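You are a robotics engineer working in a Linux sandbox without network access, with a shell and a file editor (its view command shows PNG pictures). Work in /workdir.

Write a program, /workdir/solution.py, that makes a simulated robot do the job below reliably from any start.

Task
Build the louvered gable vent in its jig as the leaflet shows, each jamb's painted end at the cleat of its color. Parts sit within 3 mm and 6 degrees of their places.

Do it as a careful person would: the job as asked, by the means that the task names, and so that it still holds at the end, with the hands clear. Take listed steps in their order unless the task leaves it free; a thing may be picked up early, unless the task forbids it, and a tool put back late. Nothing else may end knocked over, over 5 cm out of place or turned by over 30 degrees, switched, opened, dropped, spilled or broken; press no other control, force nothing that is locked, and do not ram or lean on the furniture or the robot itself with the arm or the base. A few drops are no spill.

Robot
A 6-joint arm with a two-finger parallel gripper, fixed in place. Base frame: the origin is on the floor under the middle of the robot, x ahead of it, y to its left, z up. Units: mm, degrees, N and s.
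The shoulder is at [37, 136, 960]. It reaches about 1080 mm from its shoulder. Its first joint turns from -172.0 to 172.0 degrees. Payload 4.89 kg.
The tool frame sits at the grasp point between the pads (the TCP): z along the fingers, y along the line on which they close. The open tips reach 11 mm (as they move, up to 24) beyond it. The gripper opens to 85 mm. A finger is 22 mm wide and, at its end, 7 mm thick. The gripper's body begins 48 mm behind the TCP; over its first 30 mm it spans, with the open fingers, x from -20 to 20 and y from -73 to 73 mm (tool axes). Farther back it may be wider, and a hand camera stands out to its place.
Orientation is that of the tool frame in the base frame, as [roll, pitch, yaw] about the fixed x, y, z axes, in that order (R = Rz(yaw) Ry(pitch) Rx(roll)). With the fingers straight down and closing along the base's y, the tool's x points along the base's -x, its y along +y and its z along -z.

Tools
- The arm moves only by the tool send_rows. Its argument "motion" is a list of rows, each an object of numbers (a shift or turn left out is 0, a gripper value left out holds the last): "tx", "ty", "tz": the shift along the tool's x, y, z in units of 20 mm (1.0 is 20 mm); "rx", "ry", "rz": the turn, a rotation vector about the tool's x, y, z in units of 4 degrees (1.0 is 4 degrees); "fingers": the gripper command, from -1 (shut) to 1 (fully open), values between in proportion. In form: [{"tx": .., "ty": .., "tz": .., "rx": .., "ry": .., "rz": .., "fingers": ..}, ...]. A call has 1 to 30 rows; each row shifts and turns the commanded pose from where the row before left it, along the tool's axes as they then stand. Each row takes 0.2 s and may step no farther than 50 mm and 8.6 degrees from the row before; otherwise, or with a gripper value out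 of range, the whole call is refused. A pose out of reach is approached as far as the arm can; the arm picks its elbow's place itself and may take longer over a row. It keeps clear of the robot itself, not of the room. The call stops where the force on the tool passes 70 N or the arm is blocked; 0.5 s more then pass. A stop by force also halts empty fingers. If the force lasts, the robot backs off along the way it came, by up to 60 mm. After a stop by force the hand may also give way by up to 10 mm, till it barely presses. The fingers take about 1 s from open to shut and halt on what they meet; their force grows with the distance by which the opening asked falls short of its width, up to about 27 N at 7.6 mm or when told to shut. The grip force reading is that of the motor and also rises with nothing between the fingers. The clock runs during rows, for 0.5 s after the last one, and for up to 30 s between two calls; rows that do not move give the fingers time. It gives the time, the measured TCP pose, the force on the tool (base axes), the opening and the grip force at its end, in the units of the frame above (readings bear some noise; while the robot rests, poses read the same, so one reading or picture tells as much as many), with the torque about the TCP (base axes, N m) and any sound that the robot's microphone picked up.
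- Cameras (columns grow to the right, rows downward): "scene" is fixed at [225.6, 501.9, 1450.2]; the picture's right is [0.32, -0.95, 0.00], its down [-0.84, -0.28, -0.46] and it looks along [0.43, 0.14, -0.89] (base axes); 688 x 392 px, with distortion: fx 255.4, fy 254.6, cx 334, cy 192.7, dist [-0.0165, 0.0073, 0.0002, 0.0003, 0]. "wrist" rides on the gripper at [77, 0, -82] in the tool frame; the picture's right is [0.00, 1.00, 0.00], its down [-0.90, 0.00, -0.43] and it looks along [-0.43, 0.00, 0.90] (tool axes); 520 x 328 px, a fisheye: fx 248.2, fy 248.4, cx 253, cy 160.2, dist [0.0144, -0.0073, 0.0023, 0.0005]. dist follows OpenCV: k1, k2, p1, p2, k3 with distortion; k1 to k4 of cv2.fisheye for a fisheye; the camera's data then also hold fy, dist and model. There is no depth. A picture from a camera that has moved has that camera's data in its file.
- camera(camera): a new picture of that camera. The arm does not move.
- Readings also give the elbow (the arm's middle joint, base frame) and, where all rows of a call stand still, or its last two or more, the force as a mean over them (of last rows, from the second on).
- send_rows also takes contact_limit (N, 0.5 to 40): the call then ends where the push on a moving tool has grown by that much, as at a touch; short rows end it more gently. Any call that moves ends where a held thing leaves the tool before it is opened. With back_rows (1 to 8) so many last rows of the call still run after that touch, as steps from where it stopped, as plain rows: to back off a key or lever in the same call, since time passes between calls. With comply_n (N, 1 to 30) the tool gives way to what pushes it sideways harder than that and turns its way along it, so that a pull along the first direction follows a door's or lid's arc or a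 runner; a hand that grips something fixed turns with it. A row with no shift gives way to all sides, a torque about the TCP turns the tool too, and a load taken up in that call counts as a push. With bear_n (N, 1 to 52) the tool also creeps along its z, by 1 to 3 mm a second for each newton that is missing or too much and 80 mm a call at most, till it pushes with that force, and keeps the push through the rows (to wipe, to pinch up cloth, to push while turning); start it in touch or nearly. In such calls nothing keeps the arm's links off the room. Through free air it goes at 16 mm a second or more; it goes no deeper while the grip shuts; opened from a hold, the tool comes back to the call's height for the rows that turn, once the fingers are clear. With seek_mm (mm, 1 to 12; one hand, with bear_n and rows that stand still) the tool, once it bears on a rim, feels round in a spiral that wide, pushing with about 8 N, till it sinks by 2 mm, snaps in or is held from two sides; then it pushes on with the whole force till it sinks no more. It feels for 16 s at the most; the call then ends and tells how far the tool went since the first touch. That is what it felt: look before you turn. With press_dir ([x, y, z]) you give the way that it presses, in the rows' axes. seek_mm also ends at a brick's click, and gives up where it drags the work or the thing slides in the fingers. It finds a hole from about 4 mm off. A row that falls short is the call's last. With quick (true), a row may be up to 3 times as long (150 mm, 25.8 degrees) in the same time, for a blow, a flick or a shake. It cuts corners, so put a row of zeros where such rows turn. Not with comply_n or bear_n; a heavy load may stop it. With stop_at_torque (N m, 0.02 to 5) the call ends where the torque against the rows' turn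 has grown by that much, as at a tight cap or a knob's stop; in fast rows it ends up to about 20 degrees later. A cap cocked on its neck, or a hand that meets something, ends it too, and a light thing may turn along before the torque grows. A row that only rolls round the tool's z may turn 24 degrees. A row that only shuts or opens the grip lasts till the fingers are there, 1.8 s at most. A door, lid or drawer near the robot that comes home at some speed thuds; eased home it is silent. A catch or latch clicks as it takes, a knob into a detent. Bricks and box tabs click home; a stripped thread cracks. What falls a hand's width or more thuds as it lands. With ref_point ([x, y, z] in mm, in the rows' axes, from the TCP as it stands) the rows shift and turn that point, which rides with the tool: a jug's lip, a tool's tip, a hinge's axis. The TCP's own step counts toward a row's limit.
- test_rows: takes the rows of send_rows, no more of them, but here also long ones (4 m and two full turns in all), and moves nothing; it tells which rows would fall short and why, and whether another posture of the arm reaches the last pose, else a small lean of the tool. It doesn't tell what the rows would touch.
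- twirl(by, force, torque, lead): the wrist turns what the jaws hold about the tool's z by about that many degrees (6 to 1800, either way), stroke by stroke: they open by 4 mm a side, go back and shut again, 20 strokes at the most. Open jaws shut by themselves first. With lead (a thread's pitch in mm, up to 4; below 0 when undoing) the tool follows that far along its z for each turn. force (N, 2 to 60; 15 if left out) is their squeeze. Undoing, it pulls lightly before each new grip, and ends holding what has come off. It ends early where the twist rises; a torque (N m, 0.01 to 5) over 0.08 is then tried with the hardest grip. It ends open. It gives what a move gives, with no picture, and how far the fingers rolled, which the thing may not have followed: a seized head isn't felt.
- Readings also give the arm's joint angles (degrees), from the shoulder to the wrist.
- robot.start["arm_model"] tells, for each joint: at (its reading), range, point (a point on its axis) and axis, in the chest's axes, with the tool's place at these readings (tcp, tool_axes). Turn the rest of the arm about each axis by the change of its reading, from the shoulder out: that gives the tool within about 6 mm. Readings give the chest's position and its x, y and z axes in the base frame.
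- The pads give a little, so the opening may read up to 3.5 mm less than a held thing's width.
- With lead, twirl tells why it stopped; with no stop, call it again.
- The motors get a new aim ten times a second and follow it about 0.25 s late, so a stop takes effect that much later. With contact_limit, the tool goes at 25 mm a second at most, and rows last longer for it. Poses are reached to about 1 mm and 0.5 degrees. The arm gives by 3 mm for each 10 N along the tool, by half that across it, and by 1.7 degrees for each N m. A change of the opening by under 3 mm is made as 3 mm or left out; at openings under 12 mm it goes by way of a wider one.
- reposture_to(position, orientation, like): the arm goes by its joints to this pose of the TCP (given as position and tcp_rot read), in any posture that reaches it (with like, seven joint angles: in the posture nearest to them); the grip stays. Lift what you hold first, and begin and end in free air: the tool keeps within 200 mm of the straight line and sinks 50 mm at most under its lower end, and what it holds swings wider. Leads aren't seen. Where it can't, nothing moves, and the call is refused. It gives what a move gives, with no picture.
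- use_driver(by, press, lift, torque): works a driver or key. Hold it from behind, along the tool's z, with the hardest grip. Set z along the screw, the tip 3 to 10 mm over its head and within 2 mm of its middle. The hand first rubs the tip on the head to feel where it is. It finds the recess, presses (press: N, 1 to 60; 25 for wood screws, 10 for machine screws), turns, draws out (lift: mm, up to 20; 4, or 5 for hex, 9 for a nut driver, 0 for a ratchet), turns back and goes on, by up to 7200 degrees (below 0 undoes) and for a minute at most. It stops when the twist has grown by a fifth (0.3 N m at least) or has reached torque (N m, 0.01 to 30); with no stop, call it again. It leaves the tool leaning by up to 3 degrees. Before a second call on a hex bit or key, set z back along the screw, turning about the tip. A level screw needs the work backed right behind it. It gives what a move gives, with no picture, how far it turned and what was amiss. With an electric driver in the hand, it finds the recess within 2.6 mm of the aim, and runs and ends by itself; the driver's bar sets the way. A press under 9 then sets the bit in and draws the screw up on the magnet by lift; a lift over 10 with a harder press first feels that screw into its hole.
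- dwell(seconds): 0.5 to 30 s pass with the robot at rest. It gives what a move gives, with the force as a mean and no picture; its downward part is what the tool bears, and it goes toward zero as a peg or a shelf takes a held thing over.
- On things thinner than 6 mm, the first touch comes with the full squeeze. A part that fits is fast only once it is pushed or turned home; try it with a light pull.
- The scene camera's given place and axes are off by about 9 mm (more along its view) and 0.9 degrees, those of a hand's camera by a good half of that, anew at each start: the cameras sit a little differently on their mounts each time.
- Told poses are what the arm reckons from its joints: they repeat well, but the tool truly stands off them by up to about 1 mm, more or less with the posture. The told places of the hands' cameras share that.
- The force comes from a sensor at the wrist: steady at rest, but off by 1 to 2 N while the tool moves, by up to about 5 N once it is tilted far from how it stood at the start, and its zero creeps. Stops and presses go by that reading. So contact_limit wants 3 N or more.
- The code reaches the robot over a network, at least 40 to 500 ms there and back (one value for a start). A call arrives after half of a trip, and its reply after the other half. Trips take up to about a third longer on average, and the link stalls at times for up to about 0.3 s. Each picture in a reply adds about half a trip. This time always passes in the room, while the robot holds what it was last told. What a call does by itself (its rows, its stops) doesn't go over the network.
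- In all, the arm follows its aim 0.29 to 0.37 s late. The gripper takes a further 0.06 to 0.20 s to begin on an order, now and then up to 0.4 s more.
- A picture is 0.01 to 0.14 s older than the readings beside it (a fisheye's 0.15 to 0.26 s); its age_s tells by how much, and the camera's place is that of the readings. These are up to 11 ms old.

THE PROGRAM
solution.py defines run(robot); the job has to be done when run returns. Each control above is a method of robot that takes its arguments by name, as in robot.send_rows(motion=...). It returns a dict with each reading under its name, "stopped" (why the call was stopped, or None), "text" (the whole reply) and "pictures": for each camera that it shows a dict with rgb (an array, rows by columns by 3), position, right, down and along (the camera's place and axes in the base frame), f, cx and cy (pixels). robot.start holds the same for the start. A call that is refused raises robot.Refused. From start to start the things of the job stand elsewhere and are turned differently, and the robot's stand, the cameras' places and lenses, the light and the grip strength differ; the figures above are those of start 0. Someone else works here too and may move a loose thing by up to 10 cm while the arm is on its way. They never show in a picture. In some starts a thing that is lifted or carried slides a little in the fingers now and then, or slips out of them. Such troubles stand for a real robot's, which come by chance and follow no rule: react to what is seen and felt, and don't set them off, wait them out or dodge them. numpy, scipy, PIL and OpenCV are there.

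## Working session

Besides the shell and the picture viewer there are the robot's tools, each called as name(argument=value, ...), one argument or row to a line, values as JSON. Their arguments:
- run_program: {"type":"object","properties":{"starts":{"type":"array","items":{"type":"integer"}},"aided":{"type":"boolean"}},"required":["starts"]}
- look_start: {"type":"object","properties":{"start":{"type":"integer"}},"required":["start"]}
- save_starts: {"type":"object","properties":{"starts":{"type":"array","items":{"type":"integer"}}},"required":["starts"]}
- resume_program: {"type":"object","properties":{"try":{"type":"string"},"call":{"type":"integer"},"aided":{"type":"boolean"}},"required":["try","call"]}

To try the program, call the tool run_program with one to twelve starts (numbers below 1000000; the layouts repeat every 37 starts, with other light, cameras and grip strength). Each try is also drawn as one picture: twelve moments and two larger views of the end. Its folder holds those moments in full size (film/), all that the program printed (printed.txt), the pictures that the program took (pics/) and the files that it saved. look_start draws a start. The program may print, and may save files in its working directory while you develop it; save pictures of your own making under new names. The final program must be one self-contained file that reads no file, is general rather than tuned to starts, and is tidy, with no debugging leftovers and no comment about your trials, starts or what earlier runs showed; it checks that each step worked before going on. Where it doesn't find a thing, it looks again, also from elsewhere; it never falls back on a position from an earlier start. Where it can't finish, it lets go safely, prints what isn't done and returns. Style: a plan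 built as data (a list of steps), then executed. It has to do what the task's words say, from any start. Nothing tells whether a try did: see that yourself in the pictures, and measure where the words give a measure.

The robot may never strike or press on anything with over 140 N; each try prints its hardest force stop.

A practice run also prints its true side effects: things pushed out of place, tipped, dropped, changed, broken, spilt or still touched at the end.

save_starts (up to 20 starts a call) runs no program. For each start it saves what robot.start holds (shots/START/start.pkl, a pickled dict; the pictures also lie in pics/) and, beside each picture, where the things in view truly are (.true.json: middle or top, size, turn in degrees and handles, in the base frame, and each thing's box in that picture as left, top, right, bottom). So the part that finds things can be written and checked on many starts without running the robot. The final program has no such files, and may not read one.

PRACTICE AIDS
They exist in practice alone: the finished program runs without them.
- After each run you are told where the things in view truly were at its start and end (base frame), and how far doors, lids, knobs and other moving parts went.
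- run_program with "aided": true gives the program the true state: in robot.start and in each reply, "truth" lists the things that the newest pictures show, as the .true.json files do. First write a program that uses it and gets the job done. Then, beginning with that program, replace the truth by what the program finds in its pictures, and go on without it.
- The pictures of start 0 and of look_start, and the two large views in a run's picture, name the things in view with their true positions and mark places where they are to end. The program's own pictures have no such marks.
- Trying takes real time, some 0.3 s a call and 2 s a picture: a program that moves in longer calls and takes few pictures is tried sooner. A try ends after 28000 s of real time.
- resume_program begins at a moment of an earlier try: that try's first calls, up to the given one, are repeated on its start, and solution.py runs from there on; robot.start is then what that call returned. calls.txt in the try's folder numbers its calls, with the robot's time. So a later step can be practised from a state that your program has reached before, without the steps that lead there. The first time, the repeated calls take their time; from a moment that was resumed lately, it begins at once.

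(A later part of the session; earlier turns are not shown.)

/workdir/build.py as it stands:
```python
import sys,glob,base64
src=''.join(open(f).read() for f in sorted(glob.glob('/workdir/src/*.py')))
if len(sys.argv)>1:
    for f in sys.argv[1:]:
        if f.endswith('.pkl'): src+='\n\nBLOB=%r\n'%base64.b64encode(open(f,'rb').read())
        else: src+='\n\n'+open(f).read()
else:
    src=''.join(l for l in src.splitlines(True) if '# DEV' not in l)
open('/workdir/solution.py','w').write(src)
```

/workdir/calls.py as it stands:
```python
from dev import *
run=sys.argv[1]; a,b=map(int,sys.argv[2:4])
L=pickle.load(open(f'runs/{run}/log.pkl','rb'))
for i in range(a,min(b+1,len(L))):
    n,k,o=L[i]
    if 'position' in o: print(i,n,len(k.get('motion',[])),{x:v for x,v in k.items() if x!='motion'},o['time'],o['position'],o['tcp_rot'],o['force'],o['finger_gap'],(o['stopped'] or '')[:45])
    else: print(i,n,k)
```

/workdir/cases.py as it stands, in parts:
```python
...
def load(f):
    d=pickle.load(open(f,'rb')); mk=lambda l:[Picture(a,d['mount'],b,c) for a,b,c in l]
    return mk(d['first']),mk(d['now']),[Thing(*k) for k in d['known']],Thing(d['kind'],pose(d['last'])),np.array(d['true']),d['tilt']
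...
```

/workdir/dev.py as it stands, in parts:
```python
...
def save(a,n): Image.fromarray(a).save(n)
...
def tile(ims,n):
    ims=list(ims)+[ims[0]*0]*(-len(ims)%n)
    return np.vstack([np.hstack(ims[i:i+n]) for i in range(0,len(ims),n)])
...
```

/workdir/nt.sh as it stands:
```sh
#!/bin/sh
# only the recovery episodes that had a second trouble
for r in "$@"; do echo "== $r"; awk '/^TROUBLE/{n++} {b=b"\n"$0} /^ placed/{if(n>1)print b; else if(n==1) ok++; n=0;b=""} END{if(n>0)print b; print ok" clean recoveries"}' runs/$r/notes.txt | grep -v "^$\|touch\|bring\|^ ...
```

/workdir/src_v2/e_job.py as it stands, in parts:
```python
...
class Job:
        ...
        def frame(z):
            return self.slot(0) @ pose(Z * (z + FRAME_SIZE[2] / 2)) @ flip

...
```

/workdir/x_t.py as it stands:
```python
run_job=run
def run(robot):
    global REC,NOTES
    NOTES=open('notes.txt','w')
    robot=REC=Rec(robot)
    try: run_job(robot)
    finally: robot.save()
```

run_program(
  starts=[13,17,20,12,5,24],
  aided=true,
)

```text
start 13: the program ran to its end; ended at 985 s after 369 calls; force stops 0; side effects: none; picture: runs/034_start13/film.png
truly, at the start (base frame, mm): red tipped jamb middle [326.0, 668.0, 773.0], turned -42.0 degrees; blue tipped jamb middle [519.0, 382.0, 773.0], turned 151.0 degrees; louver slat middle [574.0, 212.0, 772.0], turned -48.0 degrees; louver slat middle [608.0, 243.0, 772.0], turned -48.0 degrees; louver slat middle [643.0, 274.0, 772.0], turned -48.0 degrees; louver slat middle [677.0, 305.0, 772.0], turned -48.0 degrees; thick frame rail middle [711.0, 335.0, 771.0], turned -48.0 degrees; thick frame rail middle [745.0, 366.0, 771.0], turned -48.0 degrees; face frame middle [193.0, 761.0, 747.0], turned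 58.0 degrees; red test cap middle [849.0, 7.0, 752.0], turned -130.0 degrees; slat stand middle [660.0, 289.0, 751.0], turned -48.0 degrees; red supply tail middle [929.0, 18.0, 748.0], turned -130.0 degrees; bonnet nut middle [932.0, -51.0, 748.0], turned -40.0 degrees
truly, at the end (base frame, mm): red tipped jamb middle [356.0, 593.0, 785.0], turned -40.0 degrees; blue tipped jamb middle [509.0, 463.0, 785.0], turned -40.0 degrees; louver slat middle [574.0, 212.0, 772.0], turned -48.0 degrees; louver slat middle [608.0, 243.0, 772.0], turned -48.0 degrees; louver slat middle [643.0, 274.0, 772.0], turned -48.0 degrees; louver slat middle [677.0, 304.0, 772.0], turned -48.0 degrees; thick frame rail middle [694.0, 327.0, 787.0], turned -47.0 degrees; thick frame rail middle [745.0, 366.0, 771.0], turned -48.0 degrees; face frame middle [193.0, 761.0, 747.0], turned 58.0 degrees; slat stand middle [660.0, 289.0, 751.0], turned -48.0 degrees
red tipped jamb: the arm stopped in row 1: the held thing left the tool; the commanded pose is now the measured one
red tipped jamb: the red jamb does not go down
blue tipped jamb: the arm stopped in row 1: the held thing left the tool; the commanded pose is now the measured one
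rail at the painted ends: the arm stopped in row 1: the held thing left the tool; the commanded pose is now the measured one
rail at the painted ends: the fingers met something on their way to the rail
rail at the painted ends: the fingers met something on their way to the rail
rail at the painted ends: the fingers met something on their way to the rail
rail at the painted ends: the fingers met something on their way to the rail
rail at the painted ends: the fingers met something on their way to the rail
Stopped: given up after 6 attempts.
Not done: rail at the painted ends, rail at the bare ends, first slat, second slat, third slat, fourth slat, face frame.

start 17: the program ran to its end; ended at 1389 s after 596 calls; force stops 0; side effects: none; picture: runs/034_start17/film.png
truly, at the start (base frame, mm): red tipped jamb middle [483.0, 537.0, 773.0], turned -47.0 degrees; blue tipped jamb middle [732.0, 305.0, 773.0], turned -43.0 degrees; louver slat middle [672.0, 68.0, 772.0], turned -65.0 degrees; louver slat middle [713.0, 88.0, 772.0], turned -65.0 degrees; louver slat middle [755.0, 107.0, 772.0], turned -65.0 degrees; louver slat middle [797.0, 126.0, 772.0], turned -65.0 degrees; thick frame rail middle [839.0, 146.0, 771.0], turned -65.0 degrees; thick frame rail middle [880.0, 165.0, 771.0], turned -65.0 degrees; face frame middle [356.0, 654.0, 747.0], turned -146.0 degrees
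truly, at the end (base frame, mm): red tipped jamb middle [501.0, 465.0, 785.0], turned -50.0 degrees; blue tipped jamb middle [631.0, 309.0, 785.0], turned -50.0 degrees; louver slat middle [523.0, 352.0, 781.0], turned 130.0 degrees; louver slat middle [551.0, 376.0, 781.0], turned 130.0 degrees; louver slat middle [578.0, 399.0, 781.0], turned -50.0 degrees; louver slat middle [607.0, 421.0, 781.0], turned -50.0 degrees; thick frame rail middle [495.0, 328.0, 783.0], turned 130.0 degrees; thick frame rail middle [636.0, 446.0, 783.0], turned -50.0 degrees; face frame middle [566.0, 388.0, 815.0], turned 130.0 degrees; slat stand middle [776.0, 117.0, 751.0], turned -65.0 degrees
red tipped jamb: the arm stopped in row 1: the held thing left the tool; the commanded pose is now the measured one
blue tipped jamb: the arm stopped in row 1: the held thing left the tool; the commanded pose is now the measured one
rail at the painted ends: the arm stopped in row 1: the held thing left the tool; the commanded pose is now the measured one
first slat: the arm stopped in row 1: the held thing left the tool; the commanded pose is now the measured one
second slat: the arm stopped in row 1: the held thing left the tool; the commanded pose is now the measured one
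face frame: the arm stopped in row 1: the held thing left the tool; the commanded pose is now the measured one
The vent is built.

start 20: the program ran to its end; ended at 2588 s after 983 calls; force stops 0; side effects: none; picture: runs/034_start20/film.png
truly, at the start (base frame, mm): red tipped jamb middle [378.0, 784.0, 773.0], turned -35.0 degrees; blue tipped jamb middle [527.0, 496.0, 773.0], turned 138.0 degrees; louver slat middle [624.0, 353.0, 772.0], turned -62.0 degrees; louver slat middle [665.0, 374.0, 772.0], turned -62.0 degrees; louver slat middle [705.0, 396.0, 772.0], turned -62.0 degrees; louver slat middle [746.0, 417.0, 772.0], turned -62.0 degrees; thick frame rail middle [605.0, 778.0, 765.0], turned -32.0 degrees; thick frame rail middle [838.0, 593.0, 765.0], turned 150.0 degrees; face frame middle [203.0, 869.0, 747.0], turned -42.0 degrees
truly, at the end (base frame, mm): red tipped jamb middle [382.0, 716.0, 785.0], turned -40.0 degrees; blue tipped jamb middle [538.0, 586.0, 785.0], turned -40.0 degrees; louver slat middle [425.0, 609.0, 781.0], turned -40.0 degrees; louver slat middle [449.0, 637.0, 781.0], turned 140.0 degrees; louver slat middle [471.0, 664.0, 781.0], turned -40.0 degrees; louver slat middle [490.0, 702.0, 799.0], turned 142.0 degrees; thick frame rail middle [402.0, 580.0, 783.0], turned -40.0 degrees; thick frame rail middle [520.0, 722.0, 783.0], turned -40.0 degrees; face frame middle [352.0, 868.0, 797.0], turned -100.0 degrees; slat stand middle [714.0, 382.0, 751.0], turned -65.0 degrees
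red tipped jamb: the arm stopped in row 1: the held thing left the tool; the commanded pose is now the measured one
blue tipped jamb: the arm stopped in row 1: the held thing left the tool; the commanded pose is now the measured one
blue tipped jamb: the arm stopped in row 4: the held thing left the tool; the commanded pose is now the measured one
blue tipped jamb: the arm stopped in row 12: the held thing left the tool; the commanded pose is now the measured one
rail at the bare ends: the arm stopped in row 1: the held thing left the tool; the commanded pose is now the measured one
rail at the bare ends: the rail could not be gripped where it lay
rail at the bare ends: the rail could not be gripped where it lay
rail at the bare ends: the rail could not be gripped where it lay
first slat: the arm stopped in row 1: the held thing left the tool; the commanded pose is now the measured one
second slat: the arm stopped in row 1: the held thing left the tool; the commanded pose is now the measured one
third slat: the arm stopped in row 1: the held thing left the tool; the commanded pose is now the measured one
fourth slat: the arm stopped in row 1: the held thing left the tool; the commanded pose is now the measured one
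face frame: the arm stopped in row 1: the held thing left the tool; the commanded pose is now the measured one
face frame: no frame was found
face frame: no frame was found
face frame: no frame was found
face frame: no frame was found
face frame: no frame was found
Stopped: given up after 6 attempts.
Not done: face frame.

start 12: the program ran to its end; ended at 2130 s after 820 calls; force stops 0; side effects: gv slat0 on the floor; picture: runs/034_start12/film.png
truly, at the start (base frame, mm): red tipped jamb middle [291.0, 700.0, 773.0], turned -45.0 degrees; blue tipped jamb middle [520.0, 477.0, 773.0], turned -44.0 degrees; louver slat middle [559.0, 259.0, 772.0], turned -46.0 degrees; louver slat middle [592.0, 291.0, 772.0], turned -46.0 degrees; louver slat middle [625.0, 323.0, 772.0], turned -46.0 degrees; louver slat middle [658.0, 355.0, 772.0], turned -46.0 degrees; thick frame rail middle [736.0, 518.0, 765.0], turned -34.0 degrees; thick frame rail middle [724.0, 419.0, 771.0], turned -46.0 degrees; face frame middle [185.0, 830.0, 747.0], turned -47.0 degrees
truly, at the end (base frame, mm): red tipped jamb middle [343.0, 662.0, 785.0], turned -43.0 degrees; blue tipped jamb middle [492.0, 525.0, 785.0], turned -43.0 degrees; louver slat middle [357.0, 328.0, 4.0], turned 73.0 degrees; louver slat middle [380.0, 554.0, 781.0], turned -43.0 degrees; louver slat middle [405.0, 580.0, 781.0], turned -43.0 degrees; louver slat middle [427.0, 603.0, 812.0], turned -43.0 degrees; thick frame rail middle [479.0, 662.0, 783.0], turned 138.0 degrees; thick frame rail middle [355.0, 526.0, 783.0], turned 138.0 degrees; face frame middle [185.0, 830.0, 747.0], turned -47.0 degrees; slat stand middle [641.0, 339.0, 751.0], turned -46.0 degrees
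red tipped jamb: the arm stopped in row 1: the held thing left the tool; the commanded pose is now the measured one
blue tipped jamb: the arm stopped in row 1: the held thing left the tool; the commanded pose is now the measured one
blue tipped jamb: the blue jamb has left the fingers
blue tipped jamb: the fingers met something on their way to the blue jamb
blue tipped jamb: the arm stopped in row 7: the held thing left the tool; the commanded pose is now the measured one
rail at the painted ends: the arm stopped in row 1: the held thing left the tool; the commanded pose is now the measured one
rail at the bare ends: the arm stopped in row 1: the held thing left the tool; the commanded pose is now the measured one
first slat: the arm stopped in row 1: the held thing left the tool; the commanded pose is now the measured one
first slat: a slat is not to be seen
first slat: a slat is not to be seen
first slat: a slat is not to be seen
second slat: the arm stopped in row 1: the held thing left the tool; the commanded pose is now the measured one
third slat: the arm stopped in row 1: the held thing left the tool; the commanded pose is now the measured one
third slat: no slat was found
third slat: no slat was found
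third slat: the slat found nothing to rest on
third slat: the slat found nothing to rest on
third slat: the slat found nothing to rest on
Stopped: given up after 6 attempts.
Not done: third slat, fourth slat, face frame.

start 5: the program ran to its end; ended at 1523 s after 596 calls; force stops 0; side effects: none; picture: runs/034_start5/film.png
truly, at the start (base frame, mm): red tipped jamb middle [448.0, 663.0, 773.0], turned -52.0 degrees; blue tipped jamb middle [688.0, 381.0, 773.0], turned -47.0 degrees; louver slat middle [769.0, 211.0, 772.0], turned -33.0 degrees; louver slat middle [794.0, 250.0, 772.0], turned -33.0 degrees; louver slat middle [819.0, 289.0, 772.0], turned -33.0 degrees; louver slat middle [844.0, 327.0, 772.0], turned -33.0 degrees; thick frame rail middle [869.0, 366.0, 771.0], turned -33.0 degrees; thick frame rail middle [893.0, 405.0, 771.0], turned -33.0 degrees; face frame middle [298.0, 755.0, 747.0], turned -49.0 degrees
truly, at the end (base frame, mm): red tipped jamb middle [477.0, 607.0, 785.0], turned -47.0 degrees; blue tipped jamb middle [615.0, 458.0, 785.0], turned -47.0 degrees; louver slat middle [507.0, 495.0, 781.0], turned 133.0 degrees; louver slat middle [533.0, 519.0, 781.0], turned 133.0 degrees; louver slat middle [560.0, 543.0, 781.0], turned -47.0 degrees; louver slat middle [585.0, 569.0, 781.0], turned -47.0 degrees; thick frame rail middle [480.0, 469.0, 783.0], turned -47.0 degrees; thick frame rail middle [615.0, 594.0, 783.0], turned -47.0 degrees; face frame middle [546.0, 532.0, 815.0], turned -47.0 degrees; slat stand middle [831.0, 308.0, 751.0], turned -33.0 degrees
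red tipped jamb: the arm stopped in row 1: the held thing left the tool; the commanded pose is now the measured one
rail at the bare ends: the arm stopped in row 1: the held thing left the tool; the commanded pose is now the measured one
first slat: the arm stopped in row 1: the held thing left the tool; the commanded pose is now the measured one
second slat: the arm stopped in row 1: the held thing left the tool; the commanded pose is now the measured one
second slat: the arm stopped in row 7: the held thing left the tool; the commanded pose is now the measured one
third slat: the arm stopped in row 1: the held thing left the tool; the commanded pose is now the measured one
face frame: the arm stopped in row 1: the held thing left the tool; the commanded pose is now the measured one
The vent is built.

start 24: the program ran to its end; ended at 1238 s after 453 calls; force stops 0; side effects: none; picture: runs/034_start24/film.png
truly, at the start (base frame, mm): red tipped jamb middle [396.0, 690.0, 773.0], turned -37.0 degrees; blue tipped jamb middle [557.0, 372.0, 773.0], turned -64.0 degrees; louver slat middle [625.0, 188.0, 772.0], turned -40.0 degrees; louver slat middle [654.0, 224.0, 772.0], turned -40.0 degrees; louver slat middle [683.0, 259.0, 772.0], turned -40.0 degrees; louver slat middle [713.0, 295.0, 772.0], turned -40.0 degrees; thick frame rail middle [796.0, 433.0, 765.0], turned 147.0 degrees; thick frame rail middle [771.0, 365.0, 771.0], turned -40.0 degrees; face frame middle [229.0, 781.0, 747.0], turned -41.0 degrees; red test cap middle [856.0, -5.0, 752.0], turned -133.0 degrees; slat stand middle [698.0, 277.0, 751.0], turned -40.0 degrees; red supply tail middle [937.0, 2.0, 748.0], turned -133.0 degrees; bonnet nut middle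 [937.0, -66.0, 748.0], turned -43.0 degrees
truly, at the end (base frame, mm): red tipped jamb middle [393.0, 606.0, 785.0], turned -43.0 degrees; blue tipped jamb middle [541.0, 467.0, 785.0], turned -43.0 degrees; louver slat middle [430.0, 497.0, 781.0], turned -43.0 degrees; louver slat middle [681.0, 251.0, 788.0], turned -39.0 degrees; louver slat middle [682.0, 258.0, 772.0], turned -39.0 degrees; louver slat middle [710.0, 292.0, 772.0], turned -39.0 degrees; thick frame rail middle [531.0, 604.0, 783.0], turned -43.0 degrees; thick frame rail middle [404.0, 470.0, 783.0], turned -43.0 degrees; face frame middle [229.0, 781.0, 747.0], turned -41.0 degrees; slat stand middle [695.0, 274.0, 751.0], turned -39.0 degrees; leaflet middle [770.0, 714.0, 873.0], turned -52.0 degrees
blue tipped jamb: the arm stopped in row 1: the held thing left the tool; the commanded pose is now the measured one
rail at the bare ends: the arm stopped in row 1: the held thing left the tool; the commanded pose is now the measured one
first slat: the arm stopped in row 1: the held thing left the tool; the commanded pose is now the measured one
second slat: the arm stopped in row 1: the held thing left the tool; the commanded pose is now the measured one
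second slat: a slat is not to be seen
second slat: the slat was not gripped at the right place
second slat: a slat is not to be seen
second slat: a slat is not to be seen
second slat: a slat is not to be seen
Stopped: given up after 6 attempts.
Not done: second slat, third slat, fourth slat, face frame.
```

```bash
cd /workdir; python build.py x_dev.py x_t.py; N=14 ./nt.sh 034_start13 034_start24; N=44 ./nt.sh 034_start12 | cut -c1-150; grep -B12 -A3 "does not go down" runs/034_start13/notes.txt | cut -c1-160 | grep -v touch
```

```text
== 034_start13
pick red jamb 13.2 0.74 #27
   lifted 0.82 0.32 18.2
DROP red jamb (372.7 535.1 853.0) 29.3
   found red jamb 0.93 False
survey () ((red jamb at (427.9 515.9 766.8) head 50 pitch 0 roll 89 TRUE (0.38 -4.88 4.93) tilt 90)) #64
pick red jamb 23.5 0.97 #66
   laid 0.93 (0.97 40.0) (1.66 -0.40 -0.14) TRUE (-1.67 -4.40 4.61) tilt 90 #75
pick red jamb 162.3 (-28.0 0.00 5.00) 0.88 #77
   lifted 0.40 -1.53 18.2
 settle 4.17 (1.20 -1.40 4.10)
TROUBLE the red jamb does not go down #99 18.2
 settle -0.61 (0.20 -1.80 3.30)
 placed (0.77 57.4) (-101.2 -0.45 28.0) TRUE (1.33 -0.31 0.12) tilt 0 #117
pick rail 9.40 0.71 #184
== 034_start24
pick slat 9.40 0.77 #292
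   lifted 0.85 2.23 8.00
DROP slat (673.4 208.3 896.1) 25.3
   found slat 0.71 False
survey (slat) ((slat at (678.9 247.8 784.5) head 140 pitch -0 roll 36 TRUE (0.81 0.70 0.17) tilt 36)) #329
TROUBLE a slat is not to be seen #329 85.2
   found slat 0.78 False
survey () ((slat at (678.9 247.9 785.3) head 140 pitch -0 roll 36 TRUE (0.71 0.23 -0.57) tilt 36)) #357
pick slat 93.4 (-28.0 0.00 0.00) 0.62 #359
TROUBLE the slat was not gripped at the right place #363 15.6
survey (slat slat) () #392
TROUBLE a slat is not to be seen #392 85.2
   found slat 0.71 False
survey (slat) ((slat at (681.8 251.2 787.2) head 140 pitch -0 roll 7 TRUE (0.49 0.80 0.75) tilt 8)) #420
== 034_start12
pick blue jamb 13.2 0.91 #87
   lifted 0.90 -0.27 17.9
DROP blue jamb (496.6 454.9 924.2) 15.7
   found blue jamb 0.91 False
survey () ((blue jamb at (509.7 468.2 762.3) head 48 pitch -0 roll -59 TRUE (0.21 4.89 1.60) tilt 59)) #124
pick blue jamb 55.5 (-16.0 0.00 0.00) 0.92 #127
TROUBLE the blue jamb has left the fingers #131 58.5
   found blue jamb 0.93 False
survey () ((blue jamb at (518.1 459.5 750.1) head 50 pitch 0 roll -88 TRUE (-0.06 5.28 3.79) tilt 89)) #160
pick blue jamb 43.6 (8.00 0.00 0.00) 0.98 #163
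   met ((-0.05 0.01 -15.6) (-0.17 0.12 0.07)) (0.10 0.10 2.70) (-0.07 0.09 0.00)
TROUBLE the fingers met something on their way to the blue jamb #166 72.5
   found blue jamb 0.91 False
survey () ((blue jamb at (548.8 458.5 749.3) head 50 pitch 0 roll -89 TRUE (0.05 5.37 3.66) tilt 90)) #195
pick blue jamb 35.5 0.91 #198
TROUBLE the arm stopped in row 7: the held thing left the tool #203 22.4
   found blue jamb 0.98 False
survey () ((blue jamb at (557.3 465.3 749.2) head 55 pitch -0 roll -90 TRUE (0.32 5.21 4.26) tilt 90)) #232
pick blue jamb 29.5 0.89 #235
   laid 0.85 (0.97 50.7) (-1.15 0.17 0.83) TRUE (0.15 5.57 4.98) tilt 90 #245
pick blue jamb 94.4 (24.0 0.00 0.00) 0.94 #248
   lifted 0.47 1.96 17.9
 settle 3.17 (-0.40 1.80 0.60)
 placed (0.92 56.5) (100.8 -0.33 28.0) TRUE (-0.70 -0.38 -0.60) tilt 0 #281
pick slat 9.40 0.93 #468
   lifted 0.78 -5.66 8.10
DROP slat (491.3 382.7 919.5) 29.0
survey (slat) () #506
TROUBLE a slat is not to be seen #506 85.1
survey (slat) () #534
TROUBLE a slat is not to be seen #534 85.1
survey (slat) () #562
TROUBLE a slat is not to be seen #562 85.1
survey (slat) () #590
pick slat 9.40 0.87 #593
   lifted 0.86 0.20 8.10
 settle -0.12 (1.70 1.30 1.40)
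 placed (0.73 44.4) (0.27 -54.9 28.8) TRUE (-0.29 0.29 -0.58) tilt 36 #619
pick slat 9.40 0.89 #692
   lifted 0.82 -0.95 8.10
 settle 0.42 (1.30 0.30 0.70)
DROP slat (412.3 624.2 866.6) -24.5
survey (slat slat) () #733
TROUBLE no slat was found #733 85.1
pick red jamb 23.5 (0.00 0.00 0.00) 0.97 #66
   laid 0.93 (0.97 40.0) (1.66 -0.40 -0.14) TRUE (-1.67 -4.40 4.61) tilt 90 #75
pick red jamb 162.3 (-28.0 0.00 5.00) 0.88 #77
   lifted 0.40 -1.53 18.2
 settle 4.17 (1.20 -1.40 4.10)
 check (0.95 41.5) ((-1.39 0.15 0.04) (-0.00 0.00 -0.23)) jig (-0.17 0.34 0.25) TRUE (-0.00 0.16 0.18) tilt 0 #90
   bring 1 0.69
   lower 7.93 (0.70 -2.20 3.70)
   lower 7.83 (-0.70 -4.40 3.70)
TROUBLE the red jamb does not go down #99 18.2
 settle -0.61 (0.20 -1.80 3.30)
 check (0.97 41.5) ((0.56 0.08 0.02) (-0.00 -0.01 0.02)) jig (0.23 0.05 -0.19) TRUE (-0.83 -0.03 -0.05) tilt 0 #106
```

```bash
cd /workdir && sed -n '/^DROP rail/,$p' runs/034_start13/notes.txt | cut -c1-170 | head -20; echo; sed -n '/#733/,$p' runs/034_start12/notes.txt | cut -c1-190 | head -24; python - <<'E'
from dev import *
import re
ims=[]
for s in (13,24):
    L=pickle.load(open(f'runs/034_start{s}/log.pkl','rb'))
    n=int(re.findall(r'TROUBLE the (?:fingers met|slat was not).*#(\d+)',open(f'runs/034_start{s}/notes.txt').read())[0])
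    b=max(i for i in range(n-1) if L[i][0]=='camera' and L[i-1][2]['finger_gap']>20)
    for i in (b,n+1,n+2):
        p=list(L[i][2]['pictures'].values())[0]; ims.append(cv2.resize(p['rgb'],(520,320)))
save(tile(ims,3),'v.png')
E
```

```text
DROP rail (696.2 351.5 916.7) 25.3
TROUBLE the arm stopped in row 1: the held thing left the tool; the commanded pose is now the measured one #193 0.00
   found rail 0.74 False
   found slat 0.70 False
survey () ((rail at (693.0 326.7 785.6) head 133 pitch 0 roll -0 TRUE (-0.43 -0.90 1.37) tilt 0) (slat at (660.5 288.7 797.6) head 132 pitch -0 roll 99 TRUE (0.90 -28.9 -
pick rail 9.40 (0.00 0.00 0.00) 0.80 #225
    touch 4.73 (0.40 -0.10 0.30)
   met ((-0.83 1.09 -4.74) (-0.09 -0.06 -0.14)) (0.00 0.40 5.80) (-0.09 0.13 -0.03)
TROUBLE the fingers met something on their way to the rail #228 29.0
   found rail 0.75 False
survey () ((rail at (693.0 326.8 786.2) head 133 pitch 0 roll -0 TRUE (-0.55 -0.91 0.84) tilt 0)) #257
pick rail 9.40 (0.00 0.00 0.00) 0.83 #259
    touch 4.71 (0.20 -0.10 1.00)
   met ((-0.27 -0.18 -4.71) (0.13 -0.32 0.11)) (0.30 0.20 0.20) (-0.01 0.05 -0.02)
TROUBLE the fingers met something on their way to the rail #262 29.0
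   found rail 0.84 False
survey () ((rail at (693.1 326.9 785.9) head 133 pitch 0 roll -0 TRUE (-0.49 -0.72 1.14) tilt 0)) #290
pick rail 15.4 (0.00 0.00 0.00) 0.86 #293
    touch 4.70 (0.70 -0.20 0.50)
   met ((0.11 0.43 -4.69) (0.01 0.23 -0.07)) (0.60 0.00 -0.10) (0.04 0.08 -0.03)

survey (slat slat) () #733
TROUBLE no slat was found #733 85.1
survey (slat slat) () #761
TROUBLE no slat was found #761 85.1
   found slat 0.89 False
survey (slat) ((slat at (427.6 620.8 827.9) head 137 pitch 0 roll -19 TRUE (-10.0 0.34 -0.88) tilt 19)) #789
pick slat 9.40 (0.00 0.00 0.00) 0.92 #792
   end 1.37 True
   lifted 0.94 -1.05 8.10
 settle -14.2 (0.30 1.00 2.30)
TROUBLE the slat found nothing to rest on #800 8.10
 settle -14.8 (0.70 0.90 1.90)
TROUBLE the slat found nothing to rest on #805 8.10
 settle -13.5 (0.90 0.80 -0.10)
TROUBLE the slat found nothing to rest on #810 8.10
    touch 4.08 (2.10 -0.50 -0.30)Traceback (most recent call last):
  File "<stdin>", line 7, in <module>
  File "<stdin>", line 7, in <genexpr>
KeyError: 'finger_gap'
```

View /workdir/v.png

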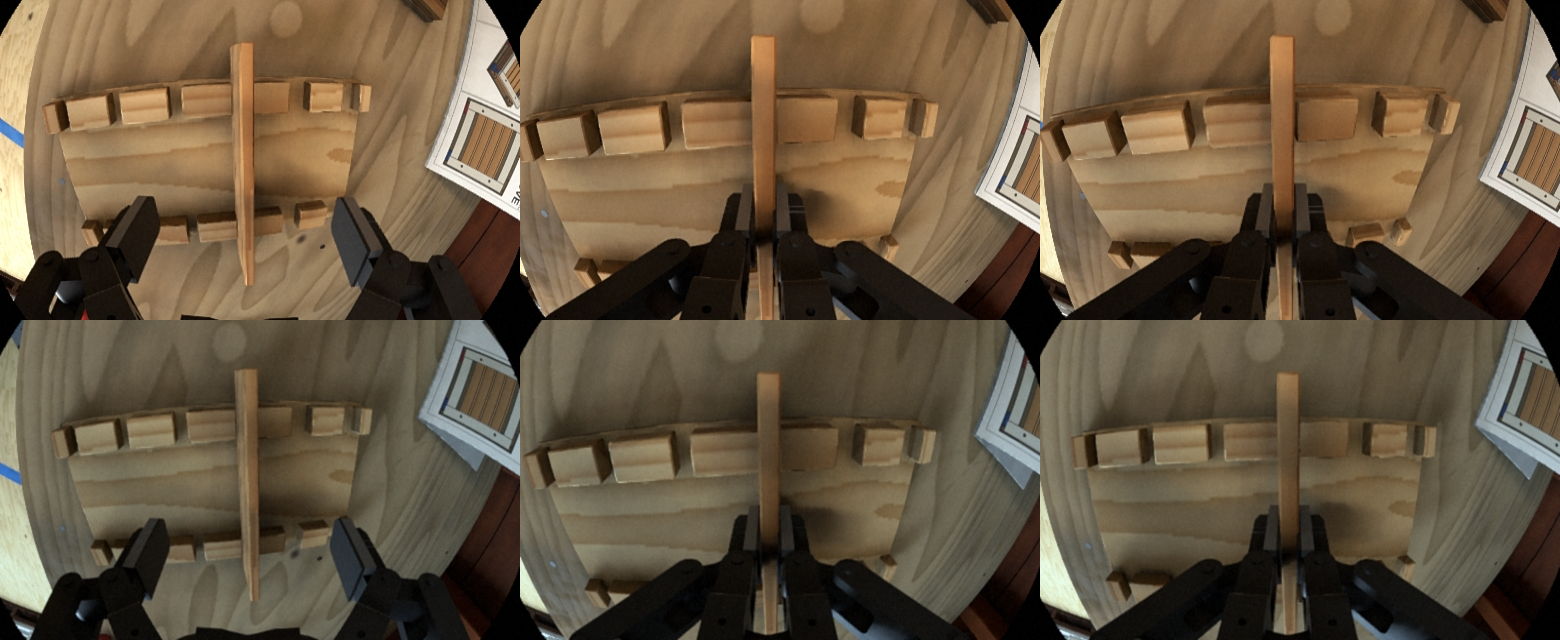

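```bash
cd /workdir && N=30 ./nt.sh 034_start20 | cut -c1-150; python - <<'E'
from dev import *
import re
ims=[]
L=pickle.load(open(f'runs/034_start20/log.pkl','rb'))
n=int(re.findall(r'TROUBLE no frame.*#(\d+)',open(f'runs/034_start20/notes.txt').read())[0])
m=int(re.findall(r'TROUBLE the arm.*#(\d+)',open(f'runs/034_start20/notes.txt').read())[-1])
for i in (m+1,n+2):
    p=list(L[i][2]['pictures'].values())[0]; ims.append(cv2.resize(p['rgb'],(688,420)))
tr=L[n+2][2]['truth']; tr=tr['things'] if isinstance(tr,dict) else tr
print([(t['name'],t['centre'],t.get('tilt')) for t in tr if 'face' in t['name'] or 'slat' in t['name']])
save(tile(ims,2),'v.png')
E
grep "DROP frame" -B4 runs/034_start20/notes.txt | cut -c1-150
```

```text
== 034_start20
pick blue jamb 13.2 0.93 #94
   lifted 0.77 0.54 17.9
DROP blue jamb (509.1 533.0 922.9) 0.00
   found blue jamb 0.92 False
survey () ((blue jamb at (561.0 569.4 762.3) head 125 pitch 6 roll -87 TRUE (-1.63 5.39 4.12) tilt 88)) #131
pick blue jamb 23.5 1.00 #134
TROUBLE the arm stopped in row 4: the held thing left the tool #139 21.8
   found blue jamb 0.94 False
survey () ((blue jamb at (564.7 570.4 761.8) head 119 pitch 6 roll -87 TRUE (-1.66 4.94 4.60) tilt 88)) #168
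pick blue jamb 23.5 1.00 #171
   laid 0.57 (0.96 44.9) (0.00 0.44 -0.11) TRUE (0.40 4.50 4.75) tilt 90 #180
pick blue jamb 85.2 (24.0 0.00 0.00) 0.88 #182
   lifted 0.78 -3.82 17.9
 settle 2.23 (0.10 0.40 0.10)
TROUBLE the arm stopped in row 12: the held thing left the tool #198 0.00
   found blue jamb 0.91 False
survey () ((blue jamb at (542.0 584.9 775.4) head 50 pitch -0 roll 71 TRUE (-1.16 -5.18 4.77) tilt 72)) #227
pick blue jamb 27.6 0.88 #229
   laid 0.66 (0.88 128.6) (0.13 -0.70 -0.57) TRUE (0.03 -5.10 5.89) tilt 90 #238
pick blue jamb 85.2 (-24.0 0.00 0.00) 0.90 #241
   lifted 0.40 -0.09 17.9
 settle 1.09 (-0.30 0.80 -0.60)
 placed (0.94 58.8) (101.2 0.12 28.0) TRUE (0.05 -1.68 -0.18) tilt 0 #271
pick rail 33.4 (4.00 0.00 0.00) 0.85 #307
   lifted 0.95 -6.17 14.8
DROP rail (823.7 598.1 912.4) 0.00
   found rail 0.88 False
survey () ((rail at (850.0 615.4 747.8) head 158 pitch -0 roll 89 TRUE (-1.86 -0.82 -1.84) tilt 90)) #344
   shove 7.91 0.55 (0.20 1.10 -0.40) #349
TROUBLE the rail could not be gripped where it lay #349 0.00
[('louver slat', [425.0, 609.0, 781.0], 36), ('louver slat', [449.0, 637.0, 781.0], 144), ('louver slat', [471.0, 664.0, 781.0], 35), ('louver slat', [490.0, 702.0, 799.0], 63), ('face frame', [352.0, 868.0, 797.0], 24), ('slat stand', [714.0, 382.0, 751.0], 0)]
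   pat -2.30 (5.20 7.20 10.2)
 placed (0.33 46.2) (0.01 51.3 29.2) TRUE (-9.55 -5.80 19.0) tilt 63 #827
pick frame 0 (0.00 0.00 0.00) 0.95 #829
   lifted 0.89 -0.17 32.0
DROP frame (311.6 766.0 893.6) -0.00
```

View /workdir/v.png

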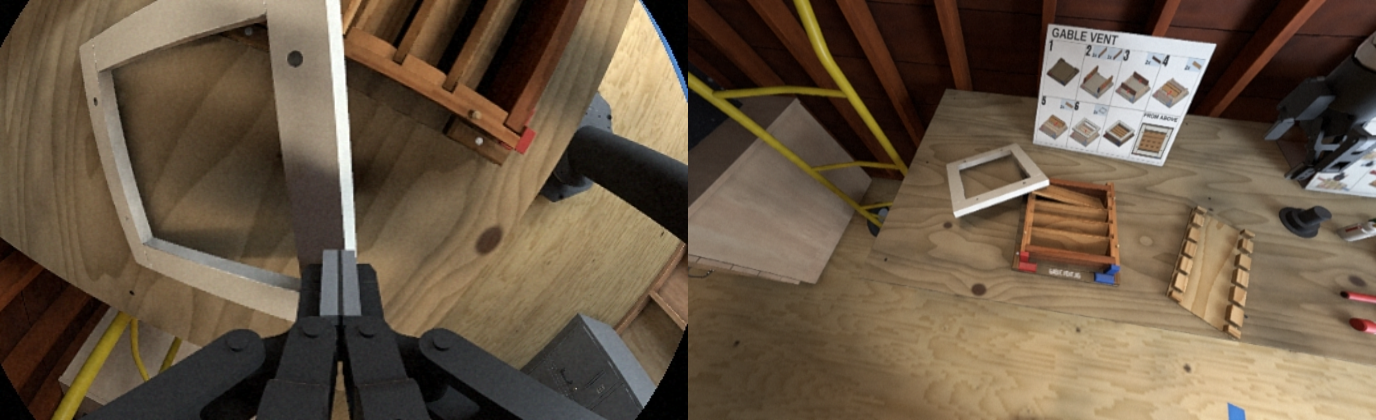

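```bash
cd /workdir && grep -H "^ placed" runs/02[3-9]*/notes.txt runs/03*/notes.txt | sed 's/runs.//;s/.notes.txt: placed (/ /' | sort -k2,2n | cut -c1-120 | awk 'NR<=12{print} END{print NR}'; grep "DROP frame" -B24 runs/034_start20/notes.txt | cut -c1-150 | head -22; grep -H "^ check" runs/02[3-9]*/notes.txt runs/03*/notes.txt | sed 's/runs.//;s/.notes.txt: check (/ /' | sort -k2,2n | cut -c1-150 | awk 'NR<=5{print} END{print NR}'
```

```text
034_start20 0.33 46.2) (0.01 51.3 29.2) TRUE (-9.55 -5.80 19.0) tilt 63 #827
024_start120 0.51 46.0) (-0.68 -54.4 28.8) TRUE (0.24 -0.24 -0.61) tilt 36 #292
028_start2 0.52 45.9) (-0.73 16.3 28.8) TRUE (1.14 0.29 0.04) tilt 144 #404
025_start151 0.53 45.3) (1.28 52.8 28.3)  #268
025_start151 0.54 46.1) (-0.20 -54.6 28.8)  #169
025_start154 0.55 45.1) (0.25 53.0 28.4)  #323
025_start154 0.55 45.9) (-0.92 16.6 28.8)  #286
033_start167 0.55 45.1) (-0.37 52.8 28.4)  #404
033_start168 0.55 46.2) (1.27 52.8 28.6)  #254
028_start3 0.56 45.0) (-0.83 16.5 28.5) TRUE (1.15 0.17 -0.26) tilt 36 #481
033_start165 0.57 45.2) (0.40 16.6 29.0)  #262
024_start111 0.58 46.0) (-0.76 -19.1 28.7) TRUE (0.45 -0.74 -0.80) tilt 36 #202
407
   found slat 0.86 False
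survey () ((slat at (621.2 577.8 788.7) head 133 pitch 27 roll -90 TRUE (-0.94 -0.78 -0.04) tilt 90)) #774
pick slat 27.6 (0.00 0.00 0.00) 0.98 #777
    touch 2.76 (-0.50 0.50 -0.30)
   laid 2.76 (0.82 43.3) (0.02 0.35 0.15) TRUE (-5.46 -0.03 -0.92) tilt 90 #788
pick slat 21.2 (0.00 0.00 0.00) 0.74 #790
   lifted 0.73 0.46 8.20
    touch 12.7 (-1.10 0.00 1.40)
 settle -2.31 (-0.60 0.50 0.40)
 check (0.84 15.0) ((-0.32 -0.70 -0.00) (0.04 0.00 -0.17)) jig (0.58 -0.78 -0.34) TRUE (-4.75 1.39 -0.33) tilt 0 #803
   bring 1 0.32
  enter ((-0.56 0.22 2.30) (-0.57 -0.02 -0.16)) (0.12 -0.15 2.30) (0.03 0.17 0.05)
  enter ((-0.05 -0.01 1.64) (-0.06 -0.42 -0.12)) (0.12 -0.15 1.40) (0.05 0.08 0.04)
  lean 6 ((-0.75 -0.01 1.31) (-0.75 -0.11 0.18)) (-0.05 -1.20 2.50) (0.15 0.13 0.11)
    touch 39.5 (-0.50 -0.10 -0.20)
   pat 31.5 (-0.90 -0.20 1.10)
    touch 38.8 (-0.70 0.20 1.50)
    touch 36.9 (0.40 -0.30 2.80)
    touch 34.0 (0.40 -0.50 1.50)
    touch 29.9 (-0.10 -0.70 2.00)
   pat -2.30 (5.20 7.20 10.2)
 placed (0.33 46.2) (0.01 51.3 29.2) TRUE (-9.55 -5.80 19.0) tilt 63 #827
025_start159 0.44 11.0) ((0.62 0.20 -0.01) (-0.01 -0.00 -0.05)) jig (-0.62 0.47 0.38)  #160
033_start166 0.51 33.8) ((0.94 0.41 0.04) (-0.05 0.01 -0.06)) jig (-0.29 0.25 0.79)  #38
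033_start181 0.52 15.4) ((0.30 -0.72 -0.01) (0.08 0.00 -0.05)) jig (0.39 -0.96 0.04)  #334
024_start117 0.53 27.3) ((0.74 -0.14 0.04) (0.00 0.01 -0.10)) jig (0.05 0.42 0.39) TRUE (-17.9 -0.12 -0.19) tilt 0 #88
028_start3 0.53 19.7) ((-0.52 0.02 -0.01) (-0.00 -0.00 -0.06)) jig (-0.03 0.38 0.59) TRUE (1.18 0.05 -0.42) tilt 0 #127
446
```

```bash
cd /workdir && python calls.py 034_start20 135 140 | cut -c1-150; python calls.py 034_start20 189 199| cut -c1-150;  python calls.py 034_start12 199 204| cut -c1-150; grep -h "^  enter" runs/02[3-9]*/notes.txt runs/03*/notes.txt | tr -d '()' | awk '{d=$4-$7; if(d<0)d=-d; t=$12; if(t<0)t=-t; print d, $4,$7, t, $10}' | sort -rn | head -8;  grep -H "^   pat" runs/02[3-9]*/notes.txt runs/03*/notes.txt | awk '$3>1.5 || $3<-2' | cut -c6-80 | head -20
```

```text
135 send_rows 5 {} 376.7 [567.0, 565.8, 808.0] [-177.3, -6.2, 125.1] [0.1, 0.1, 0.0] 68.2 
136 send_rows 8 {'contact_limit': 6} 379.1 [562.9, 567.0, 773.2] [-177.3, -6.2, 125.1] [0.1, 0.4, -0.6] 68.2 
137 send_rows 2 {} 381.3 [562.8, 567.0, 773.5] [-177.8, -6.4, 125.2] [-0.2, 0.4, 0.1] 56.2 
138 send_rows 6 {} 383.2 [565.8, 565.1, 802.8] [-177.7, -6.4, 125.2] [-0.1, 0.1, -1.7] 56.2 
139 send_rows 16 {} 384.6 [566.0, 565.1, 897.2] [-177.5, -6.5, 125.1] [0.3, 0.3, -0.7] 21.8 stopped in row 4: the held thing left the too
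140 camera {'camera': 'wrist'}
189 send_rows 26 {} 523.5 [519.3, 645.6, 862.1] [179.7, 0.3, 50.5] [0.0, 0.5, -1.2] 17.9 
190 send_rows 23 {'contact_limit': 4} 527.4 [519.0, 645.4, 827.6] [-179.9, 0.2, 50.5] [0.2, 0.8, -1.3] 17.9 stopped in row 16: the force on the tool c
191 send_rows 9 {'contact_limit': 4} 528.8 [518.9, 645.7, 825.0] [179.9, 0.5, 50.5] [0.1, 0.5, -0.2] 17.9 stopped in row 4: the force on the tool chan
192 send_rows 8 {'contact_limit': 4} 530.1 [519.0, 645.8, 824.8] [180.0, 0.4, 50.5] [0.1, 0.4, 0.1] 17.9 stopped in row 3: the force on the tool chang
193 send_rows 2 {} 531.4 [519.0, 645.9, 824.8] [180.0, 0.4, 50.5] [0.1, 0.6, -0.2] 24.6 
194 send_rows 2 {} 532.6 [519.0, 645.6, 823.2] [180.0, 0.4, 50.4] [0.0, 0.9, -0.3] 24.6 
195 send_rows 2 {} 534.1 [519.0, 645.5, 823.2] [180.0, 0.4, 50.4] [-0.2, 0.2, -0.5] 17.9 
196 camera {'camera': 'wrist'}
197 send_rows 4 {} 535.9 [519.0, 645.7, 841.3] [180.0, 0.4, 50.4] [-0.3, 0.7, -1.7] 17.9 
198 send_rows 12 {'contact_limit': 6} 538.6 [557.5, 612.9, 848.4] [-180.0, 0.4, 51.0] [0.2, 1.0, -0.7] 0.0 stopped in row 12: the held thing left the 
199 camera {'camera': 'wrist'}
199 send_rows 5 {} 580.2 [575.2, 487.3, 796.6] [-179.4, 0.0, 49.6] [0.4, -0.3, 1.1] 68.3 
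200 send_rows 8 {'contact_limit': 6} 582.5 [575.0, 488.6, 761.6] [-179.4, 0.0, 49.6] [0.5, 0.7, 1.0] 68.3 
201 send_rows 2 {} 584.0 [574.9, 488.6, 761.7] [-179.4, -0.1, 49.6] [0.6, 0.4, 1.0] 56.0 
202 send_rows 6 {} 586.0 [575.8, 489.0, 791.5] [-179.4, -0.1, 49.6] [0.5, -0.4, -0.9] 56.0 
203 send_rows 23 {} 587.9 [533.9, 493.6, 888.9] [-179.5, -0.1, 64.2] [0.9, 0.2, -1.0] 22.4 stopped in row 7: the held thing left the too
204 camera {'camera': 'wrist'}
3.5 4.87 1.37 0.38 7.09
2.81 0.31 3.12 0.26 3.40
2.8 2.93 0.13 0.33 4.19
2.46 2.30 -0.16 0.17 2.30
2.46 0.34 2.80 0.29 5.09
2.45 2.47 0.02 0.25 3.59
2.1 2.40 0.30 0.18 3.50
1.76 1.64 -0.12 0.08 1.40
024_start117/notes.txt:   pat 7.81 (-0.20 -0.90 6.40)
024_start136/notes.txt:   pat -2.26 (-0.50 0.40 1.00)
032_start20/notes.txt:   pat -2.22 (0.00 0.20 -0.80)
033_start169/notes.txt:   pat -2.20 (0.30 0.90 0.60)
034_start20/notes.txt:   pat 31.5 (-0.90 -0.20 1.10)
034_start20/notes.txt:   pat -2.30 (5.20 7.20 10.2)
```

```bash
cd /workdir && for f in runs/02[3-9]*/notes.txt runs/03*/notes.txt; do tr -d '()' < $f | awk -v f=$f '/^  (enter|lean)/{o=($1=="lean"); d=$(4+o)-$(7+o); if(d<0)d=-d; s=s" "$1":"d"/"$(10+o); if(d>m)m=d} /^ placed|^TROUBLE/{if(m>1.2)print substr(f,6,13),s,"=>",substr($0,1,40); s="";m=0}'; done
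```

```text
024_start136/  enter:1.38/2.30 =>  placed 0.79 45.5 0.94 16.7 28.8 TRUE -1
025_start154/  enter:2.81/3.40 enter:2.46/5.09 =>  placed 0.78 45.1 0.89 -54.3 28.5  #218
028_start1/no  enter:1.75/4.50 enter:1.41/3.70 enter:0.35/4.20 enter:0.35/5.10 => TROUBLE the slat missed a groove #497 8.
031_start33/n  enter:0.68/0.10 enter:1.38/1.80 => TROUBLE the rail does not go down #101 1
034_start20/n  enter:2.46/2.30 enter:1.76/1.40 lean:1.13/2.50 =>  placed 0.33 46.2 0.01 51.3 29.2 TRUE -9
034_start5/no  enter:2.1/3.50 enter:2.45/3.59 enter:3.5/7.09 enter:2.8/4.19 lean:2.08/2.40 =>  placed 0.79 45.3 0.91 52.7 28.3 TRUE -1
```

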